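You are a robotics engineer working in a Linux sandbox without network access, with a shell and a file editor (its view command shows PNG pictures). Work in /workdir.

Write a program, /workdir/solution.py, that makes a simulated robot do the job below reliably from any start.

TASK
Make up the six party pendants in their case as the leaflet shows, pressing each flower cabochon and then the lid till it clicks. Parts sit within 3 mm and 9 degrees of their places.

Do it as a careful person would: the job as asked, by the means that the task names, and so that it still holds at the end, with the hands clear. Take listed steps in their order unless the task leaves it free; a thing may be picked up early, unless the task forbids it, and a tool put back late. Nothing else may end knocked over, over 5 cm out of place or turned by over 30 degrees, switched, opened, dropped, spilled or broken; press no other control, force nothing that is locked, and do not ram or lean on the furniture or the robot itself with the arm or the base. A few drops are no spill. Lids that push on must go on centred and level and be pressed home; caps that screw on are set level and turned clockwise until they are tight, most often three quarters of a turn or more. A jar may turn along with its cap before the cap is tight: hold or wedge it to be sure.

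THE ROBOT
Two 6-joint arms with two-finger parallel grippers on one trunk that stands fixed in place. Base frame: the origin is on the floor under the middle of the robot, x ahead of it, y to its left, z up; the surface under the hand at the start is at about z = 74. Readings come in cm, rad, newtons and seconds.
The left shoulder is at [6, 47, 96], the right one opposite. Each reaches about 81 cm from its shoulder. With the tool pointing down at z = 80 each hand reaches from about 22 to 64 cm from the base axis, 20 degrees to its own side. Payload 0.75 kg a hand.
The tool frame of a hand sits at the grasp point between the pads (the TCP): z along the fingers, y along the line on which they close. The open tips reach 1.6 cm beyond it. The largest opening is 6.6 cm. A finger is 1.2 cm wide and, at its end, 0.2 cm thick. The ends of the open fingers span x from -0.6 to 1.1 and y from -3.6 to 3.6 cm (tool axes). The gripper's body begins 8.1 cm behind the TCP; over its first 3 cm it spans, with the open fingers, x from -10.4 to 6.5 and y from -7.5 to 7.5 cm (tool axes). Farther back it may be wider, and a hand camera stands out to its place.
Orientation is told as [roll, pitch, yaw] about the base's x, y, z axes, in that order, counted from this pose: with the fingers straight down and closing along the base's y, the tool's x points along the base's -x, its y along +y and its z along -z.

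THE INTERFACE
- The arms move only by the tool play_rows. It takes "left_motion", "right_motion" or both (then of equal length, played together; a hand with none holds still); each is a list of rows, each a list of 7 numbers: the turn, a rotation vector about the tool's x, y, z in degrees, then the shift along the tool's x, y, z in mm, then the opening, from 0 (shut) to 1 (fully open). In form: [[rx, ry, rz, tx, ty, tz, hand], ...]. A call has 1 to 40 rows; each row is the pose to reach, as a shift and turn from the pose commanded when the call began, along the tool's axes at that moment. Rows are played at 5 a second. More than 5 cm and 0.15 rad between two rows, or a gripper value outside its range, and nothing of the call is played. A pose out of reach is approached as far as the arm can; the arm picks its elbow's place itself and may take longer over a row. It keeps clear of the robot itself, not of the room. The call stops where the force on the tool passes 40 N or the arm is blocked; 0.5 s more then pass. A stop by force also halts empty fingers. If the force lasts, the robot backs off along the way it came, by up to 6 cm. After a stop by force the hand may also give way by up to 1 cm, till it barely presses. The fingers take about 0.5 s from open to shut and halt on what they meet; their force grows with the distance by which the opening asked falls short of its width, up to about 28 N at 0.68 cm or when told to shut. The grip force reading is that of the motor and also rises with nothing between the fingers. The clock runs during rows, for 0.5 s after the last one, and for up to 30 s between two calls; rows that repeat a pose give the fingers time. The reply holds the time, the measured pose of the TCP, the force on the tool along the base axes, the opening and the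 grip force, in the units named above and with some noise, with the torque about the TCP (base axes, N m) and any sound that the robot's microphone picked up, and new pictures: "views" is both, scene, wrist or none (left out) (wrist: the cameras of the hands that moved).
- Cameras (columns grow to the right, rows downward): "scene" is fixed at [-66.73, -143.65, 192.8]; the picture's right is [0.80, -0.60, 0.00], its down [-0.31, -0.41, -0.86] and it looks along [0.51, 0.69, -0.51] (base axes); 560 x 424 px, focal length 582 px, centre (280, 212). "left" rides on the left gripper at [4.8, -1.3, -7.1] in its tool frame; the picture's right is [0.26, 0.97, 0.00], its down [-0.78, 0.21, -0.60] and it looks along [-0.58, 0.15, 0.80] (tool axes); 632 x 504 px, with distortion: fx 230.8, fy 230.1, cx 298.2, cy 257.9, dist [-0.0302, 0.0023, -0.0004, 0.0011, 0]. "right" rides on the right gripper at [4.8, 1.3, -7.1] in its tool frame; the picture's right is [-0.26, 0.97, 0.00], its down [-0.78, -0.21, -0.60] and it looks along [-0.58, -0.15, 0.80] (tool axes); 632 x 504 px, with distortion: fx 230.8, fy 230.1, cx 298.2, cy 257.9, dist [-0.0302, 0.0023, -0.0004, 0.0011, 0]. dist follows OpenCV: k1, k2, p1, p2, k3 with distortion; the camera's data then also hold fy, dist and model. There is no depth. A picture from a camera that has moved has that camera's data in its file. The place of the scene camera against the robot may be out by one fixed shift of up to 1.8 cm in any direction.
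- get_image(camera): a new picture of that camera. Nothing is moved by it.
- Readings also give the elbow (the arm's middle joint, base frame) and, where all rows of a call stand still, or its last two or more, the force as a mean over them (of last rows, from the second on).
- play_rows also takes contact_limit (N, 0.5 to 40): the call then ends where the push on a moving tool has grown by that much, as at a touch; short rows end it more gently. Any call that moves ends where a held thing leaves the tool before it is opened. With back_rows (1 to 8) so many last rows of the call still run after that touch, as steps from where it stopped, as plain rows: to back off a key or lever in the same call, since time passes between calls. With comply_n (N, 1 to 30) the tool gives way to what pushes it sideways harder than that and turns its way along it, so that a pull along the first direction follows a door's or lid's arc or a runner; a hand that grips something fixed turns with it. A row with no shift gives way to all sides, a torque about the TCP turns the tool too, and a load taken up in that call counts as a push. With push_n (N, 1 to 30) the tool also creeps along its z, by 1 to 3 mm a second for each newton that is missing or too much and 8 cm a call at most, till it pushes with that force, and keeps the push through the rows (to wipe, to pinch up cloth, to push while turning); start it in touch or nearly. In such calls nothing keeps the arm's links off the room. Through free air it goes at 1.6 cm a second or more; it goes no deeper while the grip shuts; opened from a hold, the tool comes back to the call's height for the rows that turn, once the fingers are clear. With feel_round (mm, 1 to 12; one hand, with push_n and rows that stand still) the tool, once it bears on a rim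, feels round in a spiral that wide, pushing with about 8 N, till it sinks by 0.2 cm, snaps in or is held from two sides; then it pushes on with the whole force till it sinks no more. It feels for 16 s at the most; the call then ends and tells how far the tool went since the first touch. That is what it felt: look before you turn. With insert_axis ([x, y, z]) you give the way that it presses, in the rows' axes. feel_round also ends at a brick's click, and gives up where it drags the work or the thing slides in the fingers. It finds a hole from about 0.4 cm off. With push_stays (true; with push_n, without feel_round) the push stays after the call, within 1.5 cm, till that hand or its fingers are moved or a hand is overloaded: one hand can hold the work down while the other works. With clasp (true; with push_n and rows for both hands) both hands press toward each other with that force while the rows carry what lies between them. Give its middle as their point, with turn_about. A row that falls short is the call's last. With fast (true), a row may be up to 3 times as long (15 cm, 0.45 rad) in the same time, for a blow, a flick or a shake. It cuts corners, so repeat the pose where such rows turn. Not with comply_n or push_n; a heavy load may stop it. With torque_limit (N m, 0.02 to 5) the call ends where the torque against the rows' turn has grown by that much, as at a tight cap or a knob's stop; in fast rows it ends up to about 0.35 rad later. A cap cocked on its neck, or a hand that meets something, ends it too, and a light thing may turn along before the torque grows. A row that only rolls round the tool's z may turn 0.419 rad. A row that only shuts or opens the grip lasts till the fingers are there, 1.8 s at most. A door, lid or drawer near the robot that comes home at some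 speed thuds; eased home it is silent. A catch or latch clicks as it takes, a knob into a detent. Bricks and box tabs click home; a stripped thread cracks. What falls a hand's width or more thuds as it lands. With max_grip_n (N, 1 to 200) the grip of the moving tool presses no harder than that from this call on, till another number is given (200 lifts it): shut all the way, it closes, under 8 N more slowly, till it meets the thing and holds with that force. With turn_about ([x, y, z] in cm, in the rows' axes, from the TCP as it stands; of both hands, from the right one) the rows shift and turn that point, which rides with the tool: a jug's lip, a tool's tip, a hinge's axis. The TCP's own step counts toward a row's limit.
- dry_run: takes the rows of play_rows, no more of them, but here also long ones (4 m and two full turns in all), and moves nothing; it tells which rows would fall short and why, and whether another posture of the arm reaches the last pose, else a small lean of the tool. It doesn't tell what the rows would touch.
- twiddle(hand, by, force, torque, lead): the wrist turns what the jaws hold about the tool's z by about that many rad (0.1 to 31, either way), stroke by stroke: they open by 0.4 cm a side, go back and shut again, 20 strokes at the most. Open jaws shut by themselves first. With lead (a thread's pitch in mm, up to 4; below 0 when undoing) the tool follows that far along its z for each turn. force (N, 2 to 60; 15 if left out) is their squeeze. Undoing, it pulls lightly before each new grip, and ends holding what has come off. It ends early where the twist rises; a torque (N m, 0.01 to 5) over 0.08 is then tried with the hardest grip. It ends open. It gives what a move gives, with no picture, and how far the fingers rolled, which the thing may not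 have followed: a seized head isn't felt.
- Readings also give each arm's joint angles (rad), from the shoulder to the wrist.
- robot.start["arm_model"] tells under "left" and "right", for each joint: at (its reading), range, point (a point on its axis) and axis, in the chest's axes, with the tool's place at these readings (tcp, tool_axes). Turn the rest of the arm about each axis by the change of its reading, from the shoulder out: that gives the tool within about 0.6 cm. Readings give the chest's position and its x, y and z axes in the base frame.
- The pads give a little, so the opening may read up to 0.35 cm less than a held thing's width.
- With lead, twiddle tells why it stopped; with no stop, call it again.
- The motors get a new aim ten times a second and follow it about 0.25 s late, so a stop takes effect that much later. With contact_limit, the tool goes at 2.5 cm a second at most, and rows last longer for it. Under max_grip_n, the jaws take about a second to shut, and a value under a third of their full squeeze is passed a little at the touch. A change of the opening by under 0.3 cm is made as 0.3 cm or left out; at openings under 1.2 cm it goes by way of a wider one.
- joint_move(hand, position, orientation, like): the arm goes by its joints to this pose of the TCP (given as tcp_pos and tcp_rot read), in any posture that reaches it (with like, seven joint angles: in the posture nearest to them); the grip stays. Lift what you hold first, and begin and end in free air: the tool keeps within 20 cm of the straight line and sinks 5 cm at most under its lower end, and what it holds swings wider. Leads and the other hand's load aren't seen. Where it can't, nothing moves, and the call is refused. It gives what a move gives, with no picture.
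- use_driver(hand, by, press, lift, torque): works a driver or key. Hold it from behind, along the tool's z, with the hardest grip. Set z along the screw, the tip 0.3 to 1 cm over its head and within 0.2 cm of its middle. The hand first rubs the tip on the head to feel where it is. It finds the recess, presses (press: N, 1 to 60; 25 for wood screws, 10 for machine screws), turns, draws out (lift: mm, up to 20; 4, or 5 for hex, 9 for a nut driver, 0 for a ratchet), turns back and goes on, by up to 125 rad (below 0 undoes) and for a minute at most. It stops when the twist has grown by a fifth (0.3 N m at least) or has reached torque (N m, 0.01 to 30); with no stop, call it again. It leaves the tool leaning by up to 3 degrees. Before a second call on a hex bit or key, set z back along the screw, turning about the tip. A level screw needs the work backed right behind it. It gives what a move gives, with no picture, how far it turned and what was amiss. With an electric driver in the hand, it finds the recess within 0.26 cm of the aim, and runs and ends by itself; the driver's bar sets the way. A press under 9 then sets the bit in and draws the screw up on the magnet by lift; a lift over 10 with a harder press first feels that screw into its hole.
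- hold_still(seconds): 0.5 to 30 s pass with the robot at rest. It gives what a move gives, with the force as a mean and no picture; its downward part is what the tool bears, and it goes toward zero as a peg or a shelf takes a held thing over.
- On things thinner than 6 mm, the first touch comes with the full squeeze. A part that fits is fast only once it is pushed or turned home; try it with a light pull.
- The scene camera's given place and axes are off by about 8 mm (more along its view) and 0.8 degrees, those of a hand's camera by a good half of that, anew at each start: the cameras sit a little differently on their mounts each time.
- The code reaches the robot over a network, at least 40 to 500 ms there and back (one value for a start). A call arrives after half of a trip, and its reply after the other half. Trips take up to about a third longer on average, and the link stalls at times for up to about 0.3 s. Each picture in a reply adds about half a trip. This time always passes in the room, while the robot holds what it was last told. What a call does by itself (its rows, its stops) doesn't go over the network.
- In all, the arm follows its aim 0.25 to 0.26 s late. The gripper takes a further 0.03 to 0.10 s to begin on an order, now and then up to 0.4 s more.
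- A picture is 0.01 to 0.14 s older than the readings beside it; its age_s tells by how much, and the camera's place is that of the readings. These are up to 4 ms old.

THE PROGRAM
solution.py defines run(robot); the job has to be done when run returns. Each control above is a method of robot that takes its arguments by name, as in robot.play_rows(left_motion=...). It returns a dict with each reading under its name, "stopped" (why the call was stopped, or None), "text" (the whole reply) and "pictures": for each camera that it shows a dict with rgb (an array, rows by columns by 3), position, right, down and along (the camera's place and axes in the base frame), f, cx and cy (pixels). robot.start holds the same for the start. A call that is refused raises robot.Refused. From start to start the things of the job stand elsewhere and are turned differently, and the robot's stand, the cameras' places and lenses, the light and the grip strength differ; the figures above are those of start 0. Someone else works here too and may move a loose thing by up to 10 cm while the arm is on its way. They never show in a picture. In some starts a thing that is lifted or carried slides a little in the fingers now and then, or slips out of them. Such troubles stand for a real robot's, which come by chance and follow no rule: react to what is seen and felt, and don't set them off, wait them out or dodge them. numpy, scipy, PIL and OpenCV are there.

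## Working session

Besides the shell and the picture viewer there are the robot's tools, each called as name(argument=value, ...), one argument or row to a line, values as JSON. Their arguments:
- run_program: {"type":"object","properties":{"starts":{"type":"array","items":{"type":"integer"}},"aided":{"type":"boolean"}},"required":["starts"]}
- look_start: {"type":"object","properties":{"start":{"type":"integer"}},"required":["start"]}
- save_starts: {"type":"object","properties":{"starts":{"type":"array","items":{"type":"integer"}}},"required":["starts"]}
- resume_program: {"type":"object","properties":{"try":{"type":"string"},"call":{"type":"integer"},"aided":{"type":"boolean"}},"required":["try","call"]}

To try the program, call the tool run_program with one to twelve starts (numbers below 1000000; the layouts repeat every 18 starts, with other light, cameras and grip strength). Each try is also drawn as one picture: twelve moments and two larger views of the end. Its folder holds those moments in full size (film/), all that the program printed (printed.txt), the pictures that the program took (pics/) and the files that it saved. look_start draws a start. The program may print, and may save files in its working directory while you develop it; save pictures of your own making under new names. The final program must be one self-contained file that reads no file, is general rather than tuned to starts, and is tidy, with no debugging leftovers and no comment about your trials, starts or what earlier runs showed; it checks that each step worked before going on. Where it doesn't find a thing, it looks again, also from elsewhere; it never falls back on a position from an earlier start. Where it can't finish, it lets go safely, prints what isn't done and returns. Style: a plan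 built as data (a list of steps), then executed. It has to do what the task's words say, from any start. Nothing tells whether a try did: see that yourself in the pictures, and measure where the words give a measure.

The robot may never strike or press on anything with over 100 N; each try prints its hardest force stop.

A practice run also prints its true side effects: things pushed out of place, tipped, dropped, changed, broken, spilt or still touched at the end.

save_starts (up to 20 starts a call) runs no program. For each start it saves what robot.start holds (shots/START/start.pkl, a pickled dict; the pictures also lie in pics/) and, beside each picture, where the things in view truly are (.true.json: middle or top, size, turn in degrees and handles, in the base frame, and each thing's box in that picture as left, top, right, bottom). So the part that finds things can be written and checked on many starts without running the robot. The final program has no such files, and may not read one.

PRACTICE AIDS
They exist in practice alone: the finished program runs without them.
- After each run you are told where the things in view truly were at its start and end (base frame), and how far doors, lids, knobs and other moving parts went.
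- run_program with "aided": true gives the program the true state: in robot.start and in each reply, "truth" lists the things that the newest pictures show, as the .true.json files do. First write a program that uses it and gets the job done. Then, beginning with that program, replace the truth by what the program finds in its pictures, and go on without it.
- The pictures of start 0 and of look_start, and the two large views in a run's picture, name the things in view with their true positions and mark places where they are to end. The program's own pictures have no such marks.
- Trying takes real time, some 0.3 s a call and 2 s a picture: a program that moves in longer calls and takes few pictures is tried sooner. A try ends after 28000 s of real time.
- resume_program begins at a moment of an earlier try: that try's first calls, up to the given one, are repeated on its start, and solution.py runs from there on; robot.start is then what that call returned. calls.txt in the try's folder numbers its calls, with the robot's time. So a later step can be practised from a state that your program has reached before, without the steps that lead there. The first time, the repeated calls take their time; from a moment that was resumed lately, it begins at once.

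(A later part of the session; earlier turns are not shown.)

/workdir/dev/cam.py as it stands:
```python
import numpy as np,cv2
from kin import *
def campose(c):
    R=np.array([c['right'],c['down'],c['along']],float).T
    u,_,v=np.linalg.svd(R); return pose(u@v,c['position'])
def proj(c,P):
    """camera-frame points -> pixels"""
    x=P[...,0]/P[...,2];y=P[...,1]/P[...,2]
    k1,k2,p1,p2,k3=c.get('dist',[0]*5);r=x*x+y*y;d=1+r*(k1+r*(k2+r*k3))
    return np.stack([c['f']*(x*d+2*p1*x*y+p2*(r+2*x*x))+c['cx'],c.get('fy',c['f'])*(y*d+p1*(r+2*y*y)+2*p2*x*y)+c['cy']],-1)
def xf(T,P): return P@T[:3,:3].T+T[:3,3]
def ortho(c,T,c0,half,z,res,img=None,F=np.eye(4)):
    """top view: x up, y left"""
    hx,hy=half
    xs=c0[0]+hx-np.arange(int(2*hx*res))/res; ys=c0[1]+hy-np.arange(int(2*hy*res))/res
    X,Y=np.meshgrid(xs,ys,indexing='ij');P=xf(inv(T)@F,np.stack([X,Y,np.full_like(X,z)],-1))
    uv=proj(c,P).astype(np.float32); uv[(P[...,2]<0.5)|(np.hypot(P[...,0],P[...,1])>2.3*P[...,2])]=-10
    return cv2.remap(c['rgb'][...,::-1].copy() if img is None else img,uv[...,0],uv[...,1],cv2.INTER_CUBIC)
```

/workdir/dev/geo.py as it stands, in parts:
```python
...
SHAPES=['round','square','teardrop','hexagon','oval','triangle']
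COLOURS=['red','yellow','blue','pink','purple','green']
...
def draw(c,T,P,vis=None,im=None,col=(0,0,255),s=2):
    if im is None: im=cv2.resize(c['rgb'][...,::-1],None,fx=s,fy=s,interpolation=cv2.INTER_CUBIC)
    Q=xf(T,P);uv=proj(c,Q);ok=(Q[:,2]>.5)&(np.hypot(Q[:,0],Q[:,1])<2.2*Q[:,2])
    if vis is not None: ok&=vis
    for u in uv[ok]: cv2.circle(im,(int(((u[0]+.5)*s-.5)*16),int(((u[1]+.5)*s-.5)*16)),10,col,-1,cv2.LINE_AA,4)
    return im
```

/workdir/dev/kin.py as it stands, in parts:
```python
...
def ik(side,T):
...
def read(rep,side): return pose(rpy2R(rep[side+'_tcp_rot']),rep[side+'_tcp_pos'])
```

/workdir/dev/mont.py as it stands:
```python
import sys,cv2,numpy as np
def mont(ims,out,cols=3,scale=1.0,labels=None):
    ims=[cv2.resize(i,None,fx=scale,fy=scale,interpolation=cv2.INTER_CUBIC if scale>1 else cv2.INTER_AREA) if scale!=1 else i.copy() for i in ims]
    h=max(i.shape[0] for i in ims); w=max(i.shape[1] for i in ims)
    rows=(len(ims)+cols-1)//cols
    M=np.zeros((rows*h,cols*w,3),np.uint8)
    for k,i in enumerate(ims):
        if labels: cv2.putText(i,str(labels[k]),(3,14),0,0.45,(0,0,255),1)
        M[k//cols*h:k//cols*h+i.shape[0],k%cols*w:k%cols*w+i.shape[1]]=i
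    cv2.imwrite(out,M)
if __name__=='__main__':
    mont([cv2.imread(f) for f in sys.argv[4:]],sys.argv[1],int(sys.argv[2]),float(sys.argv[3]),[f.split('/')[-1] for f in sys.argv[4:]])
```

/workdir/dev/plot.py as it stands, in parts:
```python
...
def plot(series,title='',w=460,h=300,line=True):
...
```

```bash
cd /workdir; cat > dev/v4.py <<'E'
import pickle,sys
sys.path.insert(0,'dev')
from geo import *
from mont import mont
from collections import Counter
for run in ['005_start2','005_start6','006_start6']:
    L=pickle.load(open(f'runs/{run}/log.pkl','rb'))['log']
    print(run,Counter((e['side'],e['kind']) for e in L if e['rep'].get('pictures')))
L=pickle.load(open('runs/005_start2/log.pkl','rb'))['log']
F=[e for e in L if e['kind']=='finger' and e['side']=='left']
print([(e['g'],e['rep']['left_gripper_width']) for e in F]); print(F[0]['rep'].keys(), F[0]['rep']['pictures']['left'].keys()); print(F[0]['rep']['text'])
g=lambda im:(255*(im/255.)**.5).astype(np.uint8)
mont([g(e['rep']['pictures']['left']['rgb'][...,::-1]) for e in F[:6]],'pics/a.png',3)
E
python3 dev/v4.py
```

```text
005_start2 Counter({('left', 'case'): 36, ('right', 'case'): 36, ('left', 'finger'): 5, ('right', 'finger'): 5, ('left', 'round'): 3, ('left', 'square'): 3, ('left', 'teardrop'): 3, ('left', 'hexagon'): 3, ('left', 'oval'): 3, ('right', 'red'): 3, ('right', 'yellow'): 3, ('right', 'blue'): 3, ('right', 'pink'): 3, ('right', 'purple'): 3, ('right', 'green'): 3})
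005_start6 Counter({('left', 'case'): 36, ('right', 'case'): 36, ('left', 'finger'): 5, ('right', 'finger'): 5, ('left', 'round'): 3, ('left', 'square'): 3, ('left', 'teardrop'): 3, ('left', 'hexagon'): 3, ('left', 'oval'): 3, ('left', 'triangle'): 3, ('right', 'red'): 3, ('right', 'purple'): 3, ('right', 'green'): 3, ('right', 'blue'): 2})
006_start6 Counter({('right', 'other'): 4})
[(1, 6.6), (0.75, 5.0), (0.5, 3.3), (0.25, 1.7), (0, 0.0)]
dict_keys(['stopped', 'text', 't', 'left_tcp_pos', 'left_tcp_rot', 'left_force', 'left_mean force', 'left_torque', 'left_gripper_width', 'left_finger_force', 'left_joint angles', 'left_elbow', 'right_tcp_pos', 'right_tcp_rot', 'right_force', 'right_mean force', 'right_torque', 'right_gripper_width', 'right_finger_force', 'right_joint angles', 'right_elbow', "left joints allow a turn about the tool's z of", 'chest position', 'chest axes', 'truth', 'pictures']) dict_keys(['position', 'right', 'down', 'along', 'f', 'cx', 'cy', 'fy', 'dist', 'model', 'age_s', 'rgb'])
t: 302.8
left_tcp_pos: [37.88, 25.28, 88.64]
left_tcp_rot: [0.024, 0.033, 0.005]
left_force: [14.7, -9.2, -1.6]
left_mean force: [13.85, -9.11, -2.32]
left_torque: [0.11, 0.31, 0.11]
left_gripper_width: 6.6
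left_finger_force: 0.0
left_joint angles: [0.599, 0.258, 0.0, 1.834, 0.0, 1.093, 0.602]
left_elbow: [17.1, 39.48, 123.5]
right_tcp_pos: [29.98, -39.99, 99.46]
right_tcp_rot: [-0.007, 0.023, 0.002]
right_force: [7.2, 3.6, 2.8]
right_mean force: [8.8, 3.53, 2.49]
right_torque: [-0.11, 0.29, -0.03]
right_gripper_width: 6.6
right_finger_force: 0.0
right_joint angles: [0.286, -0.318, 0.0, 2.121, 0.0, 1.363, 0.284]
right_elbow: [2.4, -47.99, 126.4]
left joints allow a turn about the tool's z of: [3.665, -2.443]
chest position: [-0.02, 0.0, 96.0]
chest axes: [[1.0, 0.0, 0.0], [0.0, 1.0, 0.0], [0.0, 0.0, 1.0]]
```

View /workdir/pics/a.png

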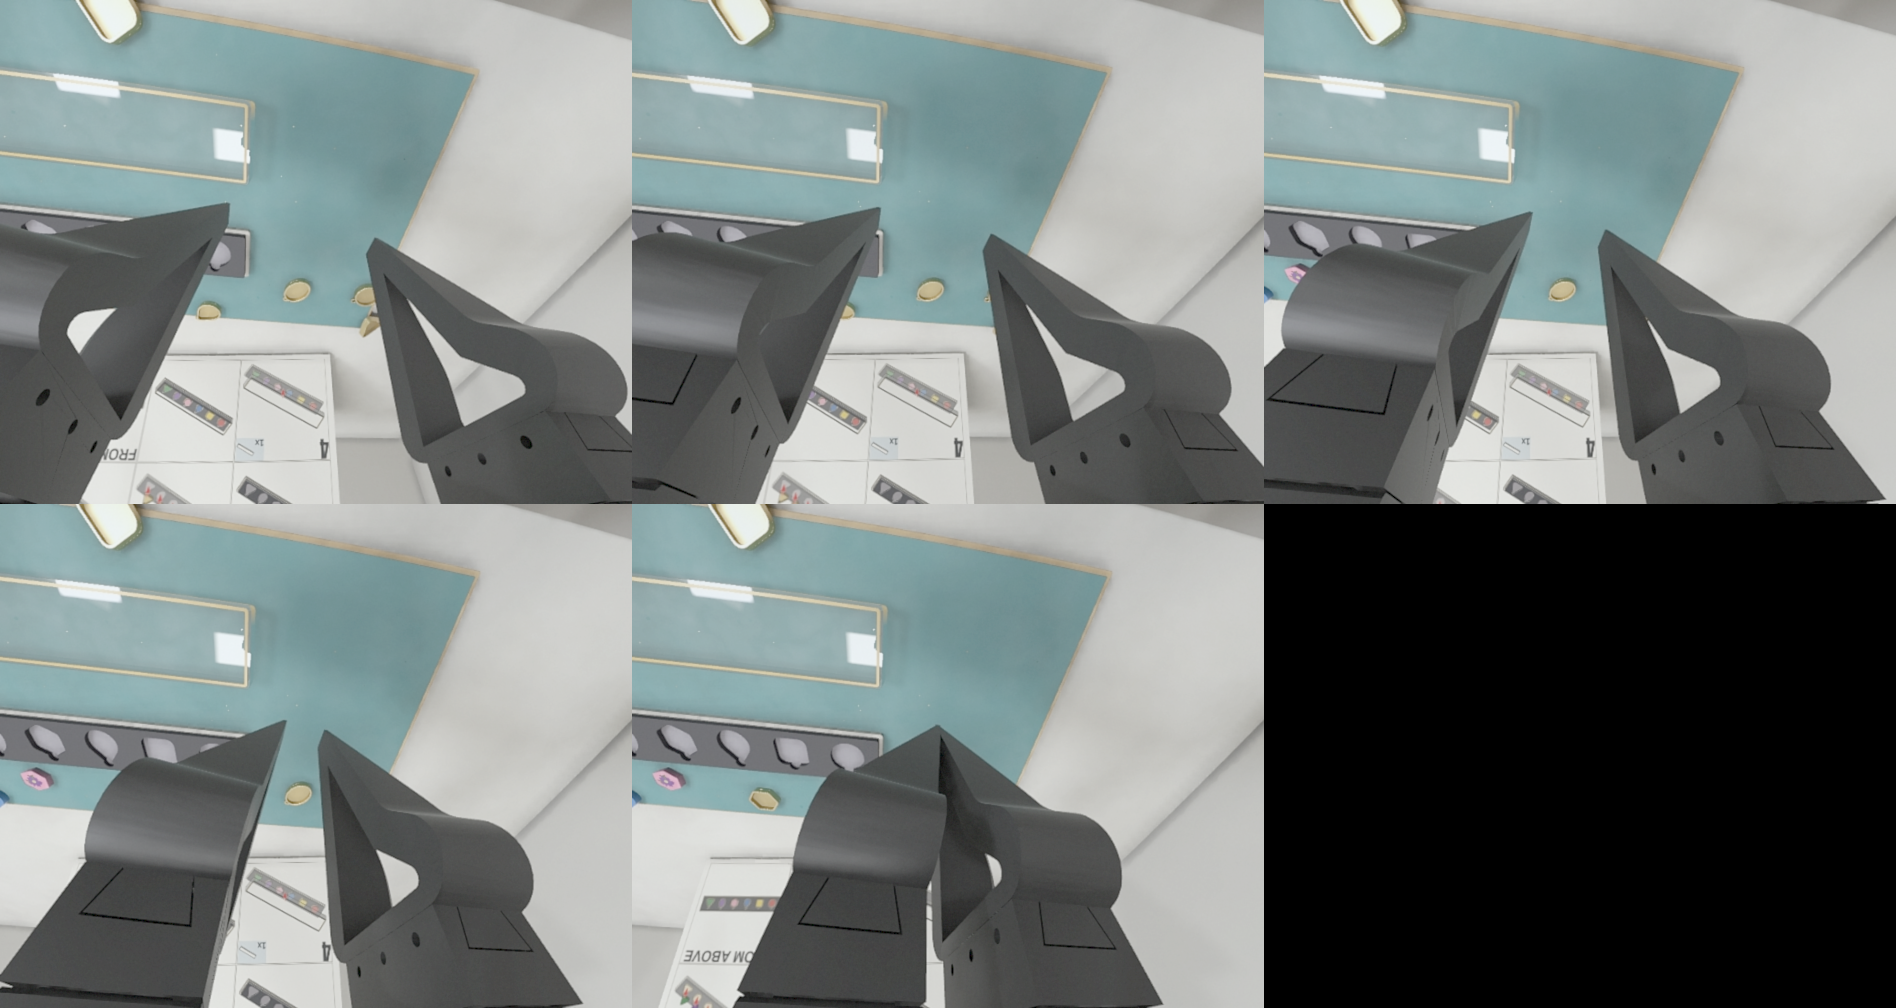

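```bash
cd /workdir; cat > dev/v4.py <<'E'
import pickle,sys
sys.path.insert(0,'dev')
from geo import *
from mont import mont
L=pickle.load(open('runs/005_start2/log.pkl','rb'))['log']
g=lambda im:(255*np.clip(im/200.,0,1)**.5).astype(np.uint8)
ims=[]
for side in ['left','right']:
  F=[e for e in L if e['kind']=='finger' and e['side']==side]
  for e in [F[0],F[2],F[4]]:
    c=e['rep']['pictures'][side]; X=inv(read(e['rep'],side))@campose(c)
    im=cv2.resize(g(c['rgb'][...,::-1]),None,fx=3,fy=3,interpolation=cv2.INTER_CUBIC)
    w=e['rep'][side+'_gripper_width']/2
    P=np.array([[x,s*w,z] for s in(1,-1) for x,z in[(-.6,1.6),(.6,1.6),(-.6,0),(-.6,-2),(1.1,0)]])
    draw(c,inv(X),P,im=im,s=3)
    ims.append(im[180*3:330*3,190*3:430*3])
mont(ims,'pics/a.png',2)
L=pickle.load(open('runs/006_start6/log.pkl','rb'))['log']
mont([g(e['rep']['pictures']['right']['rgb'][:300,...,::-1]) for e in L if e['kind']=='other'],'pics/b.png',2,1.4)
E
python3 dev/v4.py
```

```text
(no output)
```

View /workdir/pics/a.png

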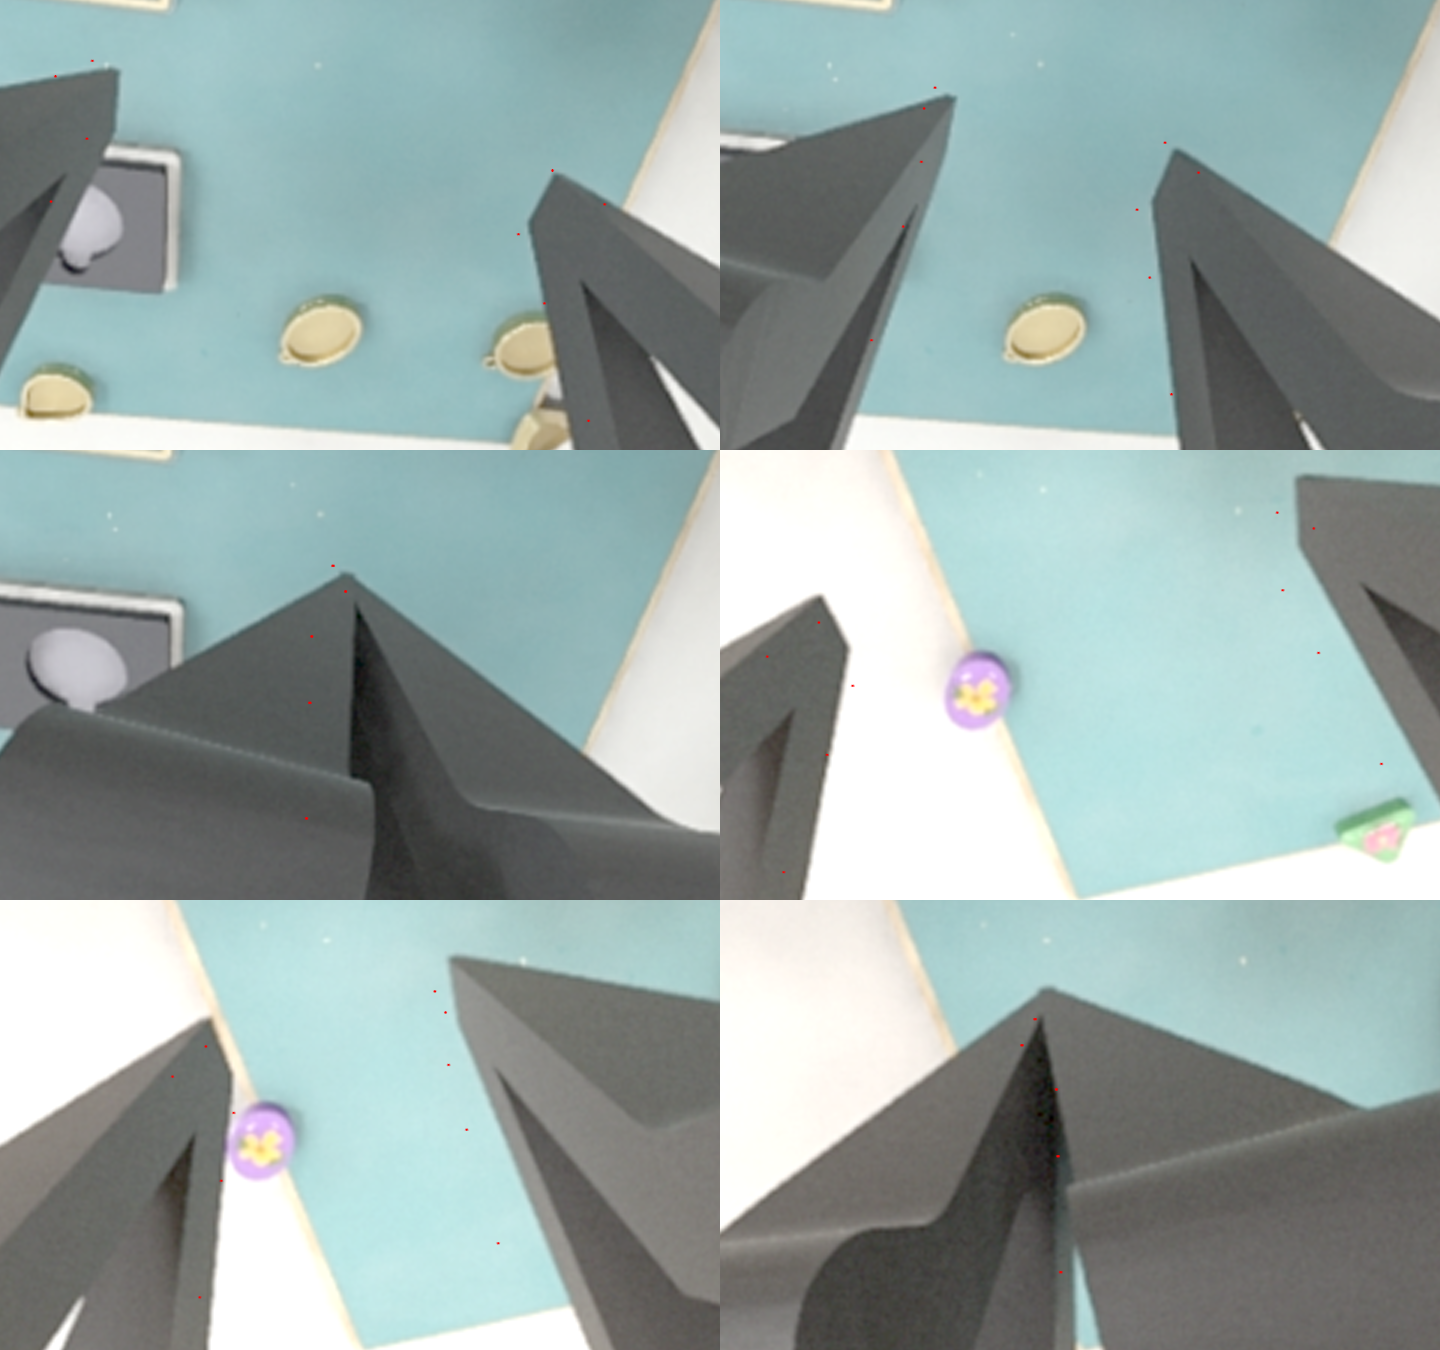

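View /workdir/pics/b.png

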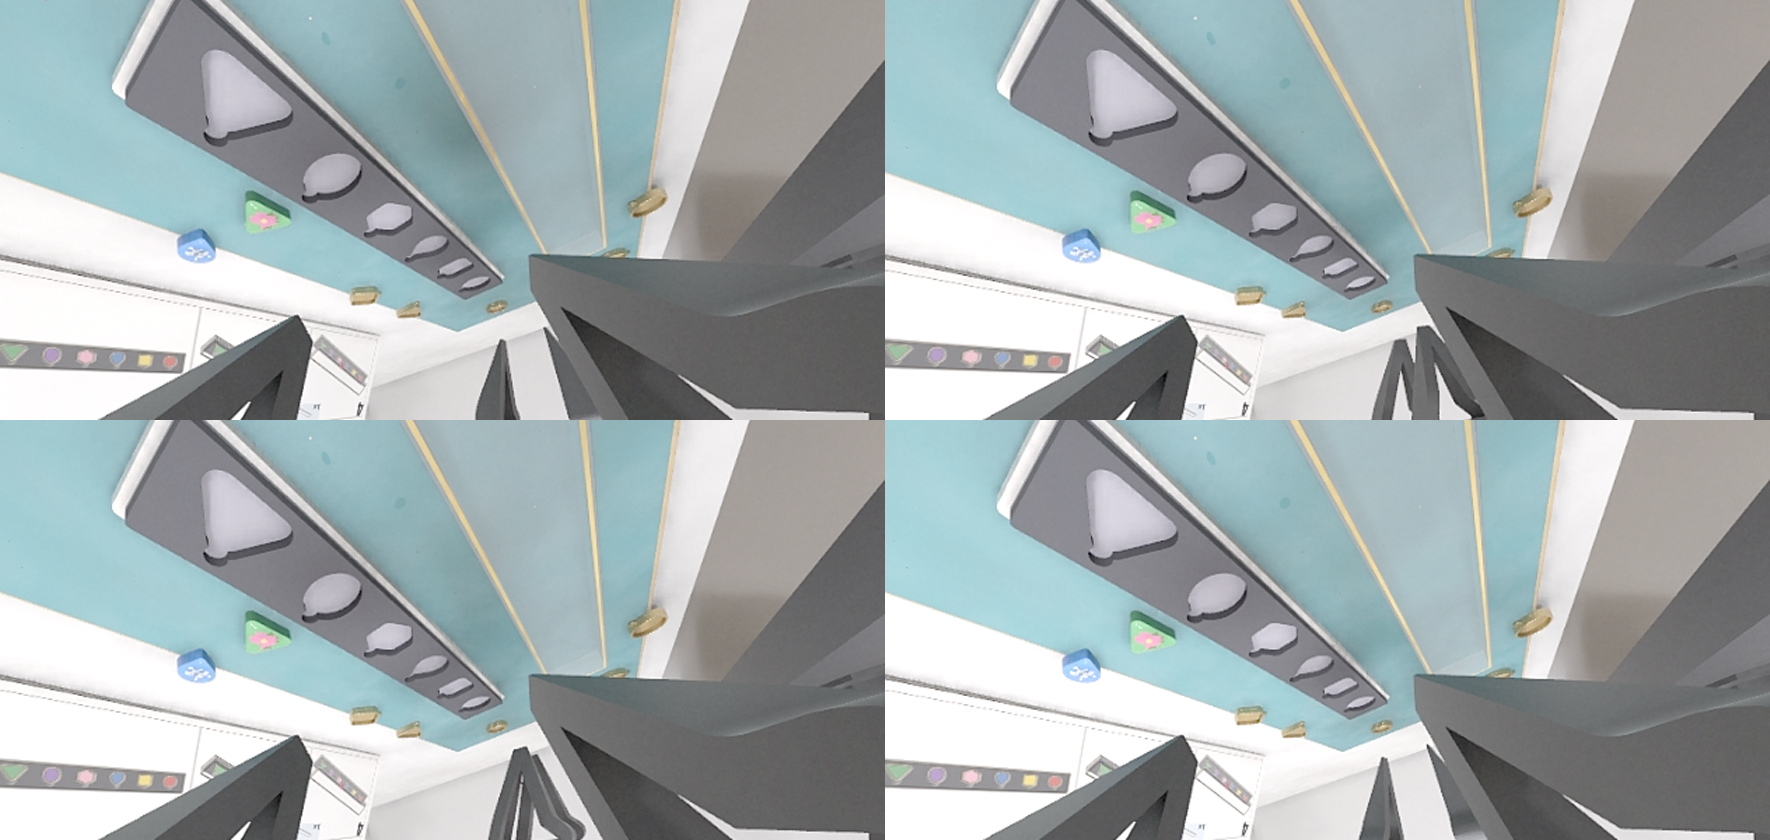

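```bash
cd /workdir; cat > dev/v5.py <<'E'
import pickle,sys
sys.path.insert(0,'dev')
from geo import *
from mont import mont
ims=[];lab=[]
for run in ['005_start2','005_start6']:
  L=pickle.load(open(f'runs/{run}/log.pkl','rb'))['log']
  for e in L:
    if e['kind'] in SHAPES+COLOURS and e['rep'].get('pictures'):
        c=e['rep']['pictures'][e['side']]
        t=[t for t in e['rep']['truth'] if t['name'].startswith(e['kind'])] if isinstance(e['rep']['truth'],list) else [t for t in e['rep']['truth']['things'] if t['name'].startswith(e['kind'])]
        if not t: continue
        u=proj(c,xf(inv(campose(c)),np.array(t[0]['centre'])))
        ims.append(cv2.getRectSubPix(c['rgb'][...,::-1].copy(),(120,120),tuple(map(float,u))));lab.append(e['kind']+str(t[0]['tilt']))
print(len(ims))
mont(ims[:32],'pics/a.png',8,2,lab[:32])
mont(ims[32:],'pics/b.png',8,2,lab[32:])
E
python3 dev/v5.py
```

```text
62
```

View /workdir/pics/a.png

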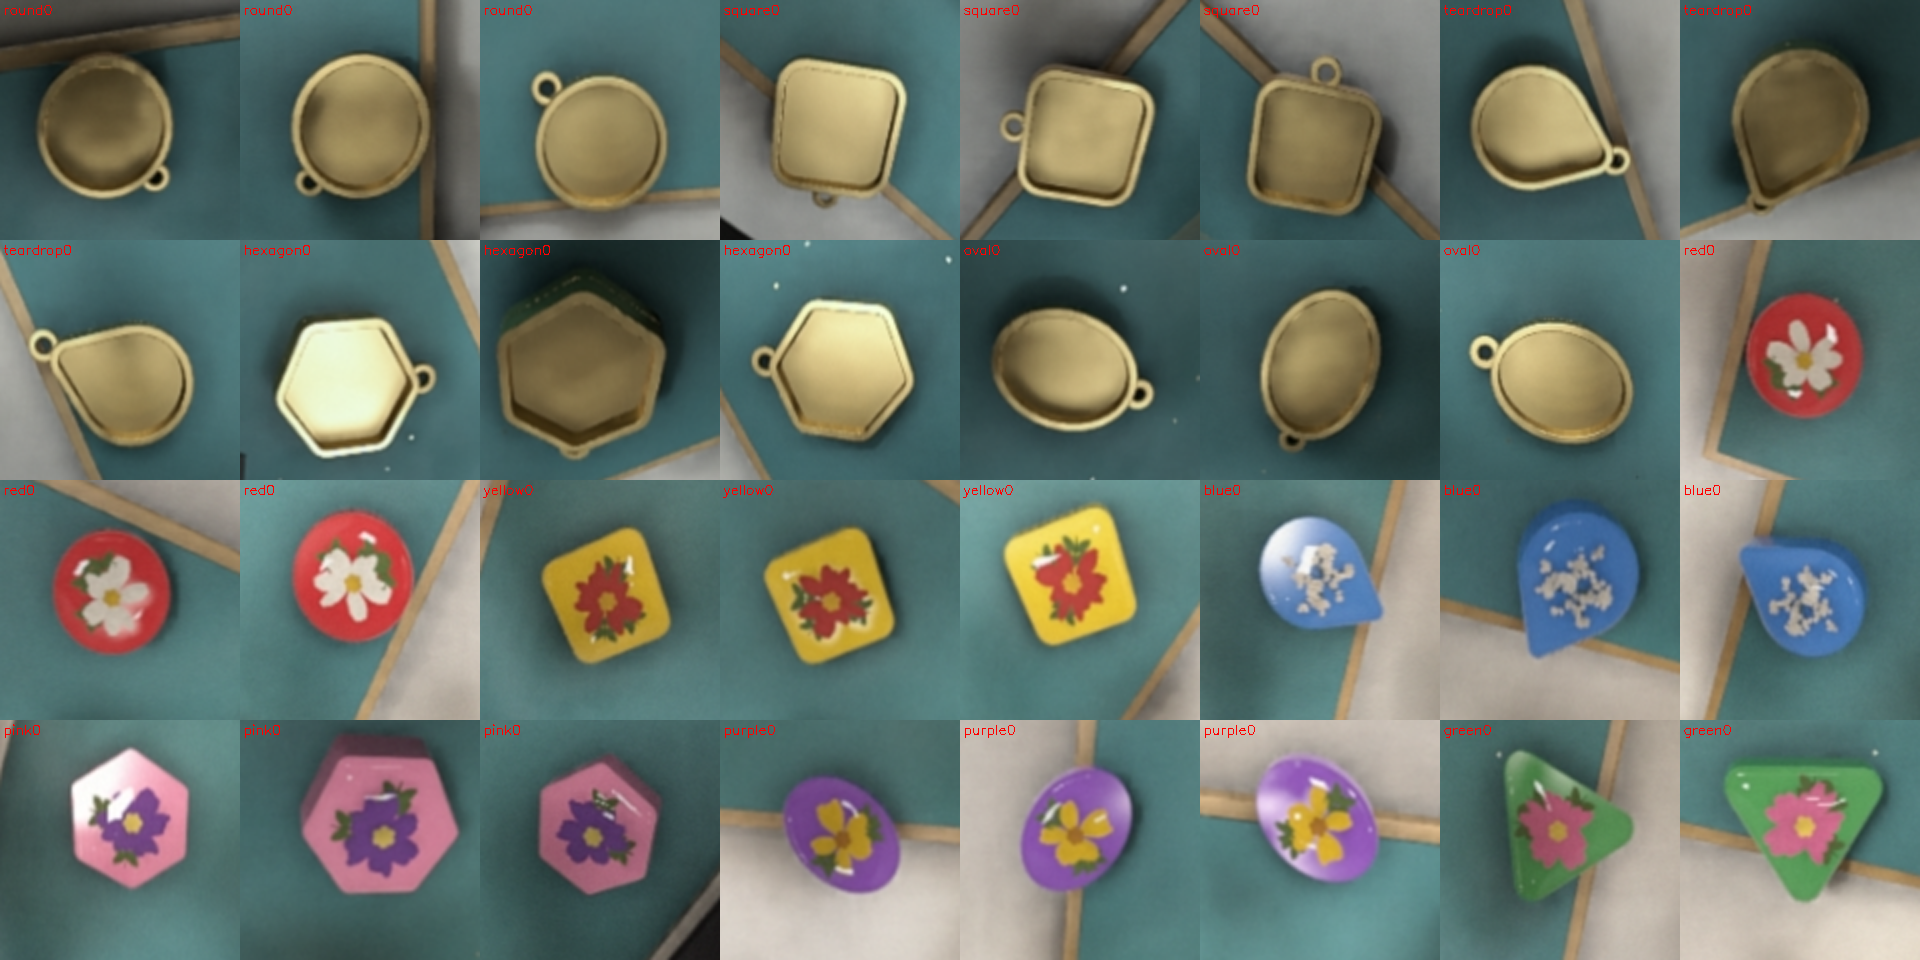

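```bash
cd /workdir; cat solution.py; cat dev/k7.py; cat dev/plot.py; python3 - <<'E'
import pickle,numpy as np
for s in range(0,18,3):
    d=pickle.load(open(f'shots/{s}/start.pkl','rb'))
    m=d['arm_model']['left']
    if s==0: print(m)
    print(s,d['chest position'],[ (j['point']) for j in m['joints']][:2] if 'joints' in m else '', d['left_tcp_pos'],d['right_tcp_pos'])
E
```

```text
import sys
sys.path.insert(0,'/workdir/dev')
from base import *
def run(robot):
    L=Arm(robot,'left');R=Arm(robot,'right')
    R.sync(tool([30,-40,100]))
    T0=tool([50,14,84],-0.6,-0.1)
    L.sync(tool([50,14,90],-0.6,-0.1)); L.go(T0)
    q=ik('left',T0)
    for j in range(6):
        st=[.001,.002,.0015,.0015,.0015,.0015][j]
        for sg,n in ((1,22),(-1,44 if j==1 else 30),(1,32 if j==1 else 16)):
            for k in range(n):
                q=q+np.eye(6)[j]*sg*st; L.goq(q,hold=0,kind='j%d'%j)
    dump(robot)
import pickle,sys
sys.path.insert(0,'dev')
from kin import *
np.set_printoptions(precision=2,suppress=True,linewidth=190)
log=pickle.load(open('runs/007_start6/log.pkl','rb'))['log']
side='left'
for j,sl in ((4,slice(4,40)),(1,slice(22,42))):
  E=[e for e in log if e['kind']=='j%d'%j]
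  q0=ik(side,E[0]['C'])
  for e in E[sl]:
    r=e['rep'];qq=np.array(r[side+'_joint angles'])[[0,1,3,4,5,6]]*[-1,1,1,-1,1,-1]
    print('%.1f'%((ik(side,e['C'])-q0)[j]*1000),((qq-q0)*1000).round().astype(int),r['left_tcp_pos'],r['left_tcp_rot'],r['left_elbow'],r['left_force'],r['t'])
import cv2,numpy as np
COL=[(200,0,0),(0,0,220),(0,150,0),(0,140,220),(160,0,160),(120,120,0),(0,0,0),(100,100,255)]
def plot(series,title='',w=460,h=300,line=True):
    im=np.full((h,w,3),255,np.uint8)
    X=np.concatenate([np.asarray(s[0],float) for s in series]);Y=np.concatenate([np.asarray(s[1],float) for s in series])
    x0,x1,y0,y1=X.min(),X.max()+1e-9,Y.min(),Y.max()+1e-9
    f=lambda x,y:(int(50+(x-x0)/(x1-x0)*(w-60)),int(h-20-(y-y0)/(y1-y0)*(h-40)))
    for k in range(5):
        y=y0+(y1-y0)*k/4;cv2.line(im,f(x0,y),f(x1,y),(230,230,230));cv2.putText(im,'%.3g'%y,(0,f(x0,y)[1]),0,.33,(0,0,0))
        x=x0+(x1-x0)*k/4;cv2.line(im,f(x,y0),f(x,y1),(230,230,230));cv2.putText(im,'%.3g'%x,(f(x,y0)[0]-20,h-5),0,.33,(0,0,0))
    for k,s in enumerate(series):
        P=[f(x,y) for x,y in zip(s[0],s[1])]
        for p in P: cv2.circle(im,p,2,COL[k%8],-1)
        if line:
            for a,b in zip(P,P[1:]): cv2.line(im,a,b,COL[k%8],1,cv2.LINE_AA)
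    cv2.putText(im,title,(60,12),0,.45,(0,0,0))
    return im
{'at': [0.73478, 0.23963, 0.0, 1.45421, 0.00105, 1.46241, 0.73251], 'range': [[-3.05433, 3.05433], [-1.81514, 1.22173], [0.0, 0.0], [0.03491, 3.10669], [-3.05433, 3.05433], [-1.8326, 2.19911], [-3.05433, 3.05433]], 'point': [[6.0, 47.0, -4.8], [6.0, 47.0, 0.0], [6.0, 47.0, 0.0], [15.58, 38.35, 27.73], [30.3, 25.04, 25.27], [37.67, 18.39, 24.05], [37.55, 18.48, 13.57]], 'axis': [[0.0, 0.0, -1.0], [0.6704, 0.742, 0.0], [0.0, 0.0, 0.0], [0.6704, 0.742, 0.0], [-0.7364, 0.6653, 0.1228], [0.6703, 0.7421, -0.001], [0.0116, -0.0091, 0.9999]], 'slides': [False, False, False, False, False, False, False], 'tcp': [37.44, 18.57, 4.07], 'tool_axes': [[-0.9999, 0.0012, 0.0108], [0.0013, 1.0, 0.009], [-0.0108, 0.0091, -0.9999]]}
0 [0.01, 0.01, 96.0]  [37.44, 18.57, 100.07] [33.06, -12.63, 103.48]
3 [0.01, -0.02, 96.0]  [32.8, 13.43, 103.37] [27.43, -9.49, 106.09]
6 [0.0, -0.01, 96.0]  [36.4, 20.56, 105.02] [33.56, -11.2, 103.41]
9 [-0.0, -0.02, 96.01]  [32.58, 14.04, 100.39] [32.38, -14.54, 105.16]
12 [0.0, 0.01, 96.01]  [32.44, 14.32, 101.1] [33.41, -11.76, 100.27]
15 [-0.02, 0.0, 96.0]  [32.95, 13.01, 103.14] [33.99, -9.77, 102.49]
```

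```bash
cd /workdir; python3 dev/k7.py >/dev/null; ls -t pics | head -3
```

```text
b.png
a.png
scenes1.png
```

```bash
cd /workdir; python3 dev/k7.py | cut -c1-150 | head -60; cat > dev/k8.py <<'E'
import pickle,sys
sys.path.insert(0,'dev')
from kin import *
from plot import plot
from mont import mont
log=pickle.load(open('runs/007_start6/log.pkl','rb'))['log']
ims=[]
for j in range(6):
  E=[e for e in log if e['kind']=='j%d'%j]
  C=np.array([ik('left',e['C']) for e in E]);Q=np.array([ik('left',read(e['rep'],'left')) for e in E]);n=np.arange(len(E))
  ims.append(plot([(n,1e3*(C[:,j]-C[0,j])),(n,1e3*(Q[:,j]-C[0,j]))]+[(n,1e3*(Q[:,k]-Q[0,k])) for k in (1,2,4) if k!=j],f'j{j} cmd blue, q red; others',620,380))
mont(ims,'pics/a.png',3)
E
python3 dev/k8.py
```

```text
6.0 [-2 17  4  0  6 -2] [49.4, 15.18, 81.46] [0.014, -0.038, -0.595] [26.4, 31.89, 113.01] [-1.4, 2.0, 1.3] 292.0
7.5 [-2 17  8  0  3 -2] [49.36, 15.19, 81.35] [0.014, -0.038, -0.595] [26.4, 31.89, 113.01] [8.0, -5.5, 1.8] 292.9
9.0 [-2 17 10  0  3 -2] [49.36, 15.19, 81.34] [0.014, -0.038, -0.595] [26.4, 31.89, 113.01] [-0.5, 1.0, 1.2] 293.8
10.5 [-2 17  8 -1  6 -2] [49.32, 15.18, 81.4] [0.012, -0.036, -0.595] [26.4, 31.89, 113.01] [-11.6, 7.8, 0.0] 294.8
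12.0 [-2 17  8 -1  6 -2] [49.32, 15.18, 81.4] [0.012, -0.036, -0.595] [26.4, 31.89, 113.01] [-2.3, 1.8, 1.3] 295.7
13.5 [-2 17  8 -1  6 -2] [49.32, 15.18, 81.4] [0.012, -0.036, -0.595] [26.4, 31.89, 113.01] [-2.1, 0.8, 0.0] 296.6
15.0 [-2 17  6 -1 18 -2] [49.2, 15.33, 81.43] [0.014, -0.026, -0.595] [26.4, 31.89, 113.01] [-13.3, 9.4, -0.6] 297.6
16.5 [-2 17  6 -1 18 -2] [49.2, 15.33, 81.43] [0.014, -0.026, -0.595] [26.4, 31.89, 113.01] [-9.0, 6.2, 0.2] 298.5
18.0 [-2 17  6 -1 18 -2] [49.2, 15.33, 81.43] [0.014, -0.026, -0.595] [26.4, 31.89, 113.01] [-7.3, 3.7, 0.5] 299.4
19.5 [-2 17  4 -1 18 -2] [49.2, 15.33, 81.43] [0.014, -0.026, -0.595] [26.4, 31.89, 113.01] [-1.3, 0.3, 0.7] 300.3
21.0 [-2 17  4 -1 18 -2] [49.2, 15.33, 81.43] [0.014, -0.026, -0.595] [26.4, 31.89, 113.01] [-0.6, -0.4, -0.2] 301.3
22.5 [-2 17  4 -1 18 -2] [49.2, 15.33, 81.43] [0.014, -0.026, -0.595] [26.4, 31.89, 113.01] [5.3, -5.2, 1.2] 302.2
24.0 [-2 17  3 -1 31 -2] [49.06, 15.4, 81.51] [0.014, -0.017, -0.595] [26.4, 31.89, 113.01] [-13.0, 10.2, 0.6] 303.2
25.5 [-2 17  3 -1 31 -2] [49.06, 15.4, 81.52] [0.014, -0.016, -0.595] [26.4, 31.89, 113.01] [-9.9, 7.9, 1.1] 304.1
27.0 [-2 17  3 -1 31 -2] [49.06, 15.4, 81.52] [0.014, -0.016, -0.595] [26.4, 31.89, 113.01] [-10.1, 7.4, 0.6] 305.0
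28.5 [-2 17  3 -1 31 -2] [49.06, 15.4, 81.52] [0.014, -0.016, -0.595] [26.4, 31.89, 113.01] [-10.2, 8.1, 0.5] 306.0
30.0 [-2 17  3 -1 31 -2] [49.06, 15.4, 81.52] [0.014, -0.016, -0.595] [26.4, 31.89, 113.01] [-0.2, 1.0, 3.0] 306.9
31.5 [-2 17  3 -1 31 -2] [49.06, 15.4, 81.52] [0.014, -0.016, -0.595] [26.4, 31.89, 113.01] [6.0, -4.6, 2.7] 307.8
30.0 [-2 17  3 -1 31 -2] [49.06, 15.4, 81.52] [0.014, -0.016, -0.595] [26.4, 31.89, 113.01] [-1.8, 1.1, 1.4] 308.8
28.5 [-2 17  3 -1 31 -2] [49.06, 15.4, 81.52] [0.014, -0.016, -0.595] [26.4, 31.89, 113.01] [-1.7, 1.9, 1.1] 309.7
27.0 [-2 17  3 -1 31 -2] [49.06, 15.4, 81.52] [0.014, -0.016, -0.595] [26.4, 31.89, 113.01] [-10.3, 7.5, 0.3] 310.6
25.5 [-2 17  3 -1 31 -2] [49.06, 15.4, 81.52] [0.014, -0.016, -0.595] [26.4, 31.89, 113.01] [-10.8, 7.8, 1.5] 311.6
24.0 [-2 17  3 -1 31 -2] [49.06, 15.4, 81.52] [0.014, -0.016, -0.595] [26.4, 31.89, 113.01] [-10.7, 7.7, 0.5] 312.5
22.5 [-2 17  3 -1 31 -2] [49.06, 15.4, 81.52] [0.014, -0.016, -0.595] [26.4, 31.89, 113.01] [-10.2, 9.0, 0.5] 313.4
21.0 [-2 17 -1  0 31 -2] [49.18, 15.38, 81.61] [0.016, -0.019, -0.595] [26.4, 31.89, 113.01] [-8.6, 6.5, 1.2] 314.4
19.5 [-2 17 -1  0 31 -2] [49.18, 15.38, 81.61] [0.016, -0.019, -0.595] [26.4, 31.89, 113.01] [-9.7, 6.9, 1.0] 315.4
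18.0 [-2 17  3  0 18 -2] [49.28, 15.29, 81.52] [0.016, -0.028, -0.595] [26.4, 31.89, 113.01] [5.7, -3.8, 3.3] 316.3
16.5 [-2 17  3  0 18 -2] [49.27, 15.3, 81.52] [0.016, -0.028, -0.595] [26.4, 31.89, 113.01] [-7.7, 6.6, 0.5] 317.3
15.0 [-2 17  3  0 18 -2] [49.27, 15.3, 81.52] [0.016, -0.028, -0.595] [26.4, 31.89, 113.01] [-8.1, 6.2, 0.5] 318.3
13.5 [-2 17  3  0 18 -2] [49.28, 15.3, 81.52] [0.016, -0.028, -0.595] [26.4, 31.89, 113.01] [-9.4, 5.9, 0.5] 319.2
12.0 [-2 17  3  0 18 -2] [49.28, 15.3, 81.52] [0.016, -0.028, -0.595] [26.4, 31.89, 113.01] [-8.1, 7.0, 0.7] 320.1
10.5 [-2 17  3  0 18 -2] [49.28, 15.3, 81.52] [0.016, -0.028, -0.595] [26.4, 31.89, 113.01] [-8.8, 5.8, 1.5] 321.1
9.0 [-2 17  3  0 10 -2] [49.42, 15.17, 81.52] [0.014, -0.039, -0.595] [26.4, 31.89, 113.01] [4.6, -3.6, 2.2] 322.0
7.5 [-2 17  3  0 10 -2] [49.43, 15.16, 81.52] [0.014, -0.039, -0.595] [26.4, 31.89, 113.01] [5.8, -3.9, 1.7] 322.9
6.0 [-2 17  3  0  8 -2] [49.43, 15.16, 81.52] [0.014, -0.039, -0.595] [26.4, 31.89, 113.01] [-9.4, 6.9, 0.3] 323.8
4.5 [-2 17  3  0  8 -2] [49.43, 15.16, 81.52] [0.014, -0.039, -0.595] [26.4, 31.89, 113.01] [-8.3, 6.5, 1.9] 324.7
40.0 [-2 52  4  2  1  0] [49.5, 14.84, 80.92] [0.004, -0.04, -0.593] [26.6, 31.7, 112.61] [-14.1, 10.9, 1.4] 89.8
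38.0 [-2 54  2  4 -2  0] [49.64, 14.75, 80.94] [0.005, -0.047, -0.593] [26.6, 31.7, 112.61] [4.9, -3.4, 3.1] 90.7
36.0 [-2 54  4  4 -4  0] [49.61, 14.78, 80.89] [0.005, -0.045, -0.593] [26.6, 31.7, 112.61] [-7.1, 6.3, 0.6] 91.6
34.0 [-2 54  4  4 -1  0] [49.58, 14.84, 80.91] [0.005, -0.044, -0.593] [26.6, 31.7, 112.61] [-7.8, 6.2, 1.3] 92.5
32.0 [-2 54  4  4  1  0] [49.54, 14.88, 80.92] [0.007, -0.04, -0.593] [26.6, 31.7, 112.61] [-11.8, 8.0, -0.8] 93.5
30.0 [-2 52 -3  4  6  0] [49.61, 14.84, 81.06] [0.007, -0.042, -0.594] [26.6, 31.7, 112.61] [-12.5, 9.5, -0.8] 94.4
28.0 [-2 54 -3  4  1  0] [49.7, 14.77, 81.05] [0.005, -0.047, -0.593] [26.6, 31.7, 112.61] [7.1, -5.2, 2.4] 95.3
26.0 [-2 52 -3  4  1  0] [49.7, 14.77, 81.05] [0.005, -0.047, -0.593] [26.6, 31.7, 112.61] [5.6, -6.6, 0.9] 96.3
24.0 [ 0 52 -3  4  3  0] [49.71, 14.8, 81.05] [0.005, -0.045, -0.593] [26.7, 31.7, 112.6] [-1.9, -0.7, -2.1] 97.2
22.0 [ 0 54  1  4  3  0] [49.63, 14.91, 80.97] [0.005, -0.042, -0.594] [26.7, 31.7, 112.6] [11.0, -8.1, 0.0] 98.1
20.0 [ 0 52  2  4  1  0] [49.61, 14.92, 80.94] [0.005, -0.042, -0.594] [26.7, 31.7, 112.6] [-0.1, 0.5, -3.1] 99.1
18.0 [ 0 52  2  4  5  0] [49.58, 14.94, 80.94] [0.005, -0.04, -0.593] [26.7, 31.7, 112.6] [0.6, 0.6, -3.6] 100.0
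16.0 [ 0 52  4  4  1  0] [49.58, 14.93, 80.9] [0.005, -0.04, -0.593] [26.7, 31.7, 112.6] [10.8, -8.5, -2.9] 101.1
14.0 [ 0 52  4  4  1  0] [49.58, 14.93, 80.9] [0.005, -0.04, -0.593] [26.7, 31.7, 112.6] [9.1, -6.9, -4.0] 102.0
12.0 [ 0 52  4  4  3  0] [49.56, 14.94, 80.9] [0.005, -0.04, -0.593] [26.7, 31.7, 112.6] [0.1, 0.2, -4.6] 102.9
10.0 [ 0 52  4  4  6  0] [49.52, 14.98, 80.89] [0.007, -0.035, -0.593] [26.7, 31.7, 112.6] [-2.9, 2.7, -5.7] 103.9
8.0 [ 0 52  2  4  3  0] [49.57, 14.94, 80.91] [0.007, -0.04, -0.594] [26.7, 31.7, 112.6] [14.3, -9.9, -4.1] 104.8
6.0 [ 0 52  4  4  3  0] [49.57, 14.94, 80.91] [0.007, -0.04, -0.594] [26.7, 31.7, 112.6] [3.8, -2.3, -6.2] 105.7
4.0 [ 0 52  4  4  5  0] [49.56, 14.95, 80.91] [0.007, -0.038, -0.594] [26.7, 31.7, 112.6] [3.4, -1.3, -6.5] 106.7
2.0 [ 0 52  2  4  5  0] [49.57, 14.94, 80.96] [0.007, -0.04, -0.594] [26.62, 31.71, 112.6] [11.2, -7.4, -6.1] 107.6
```

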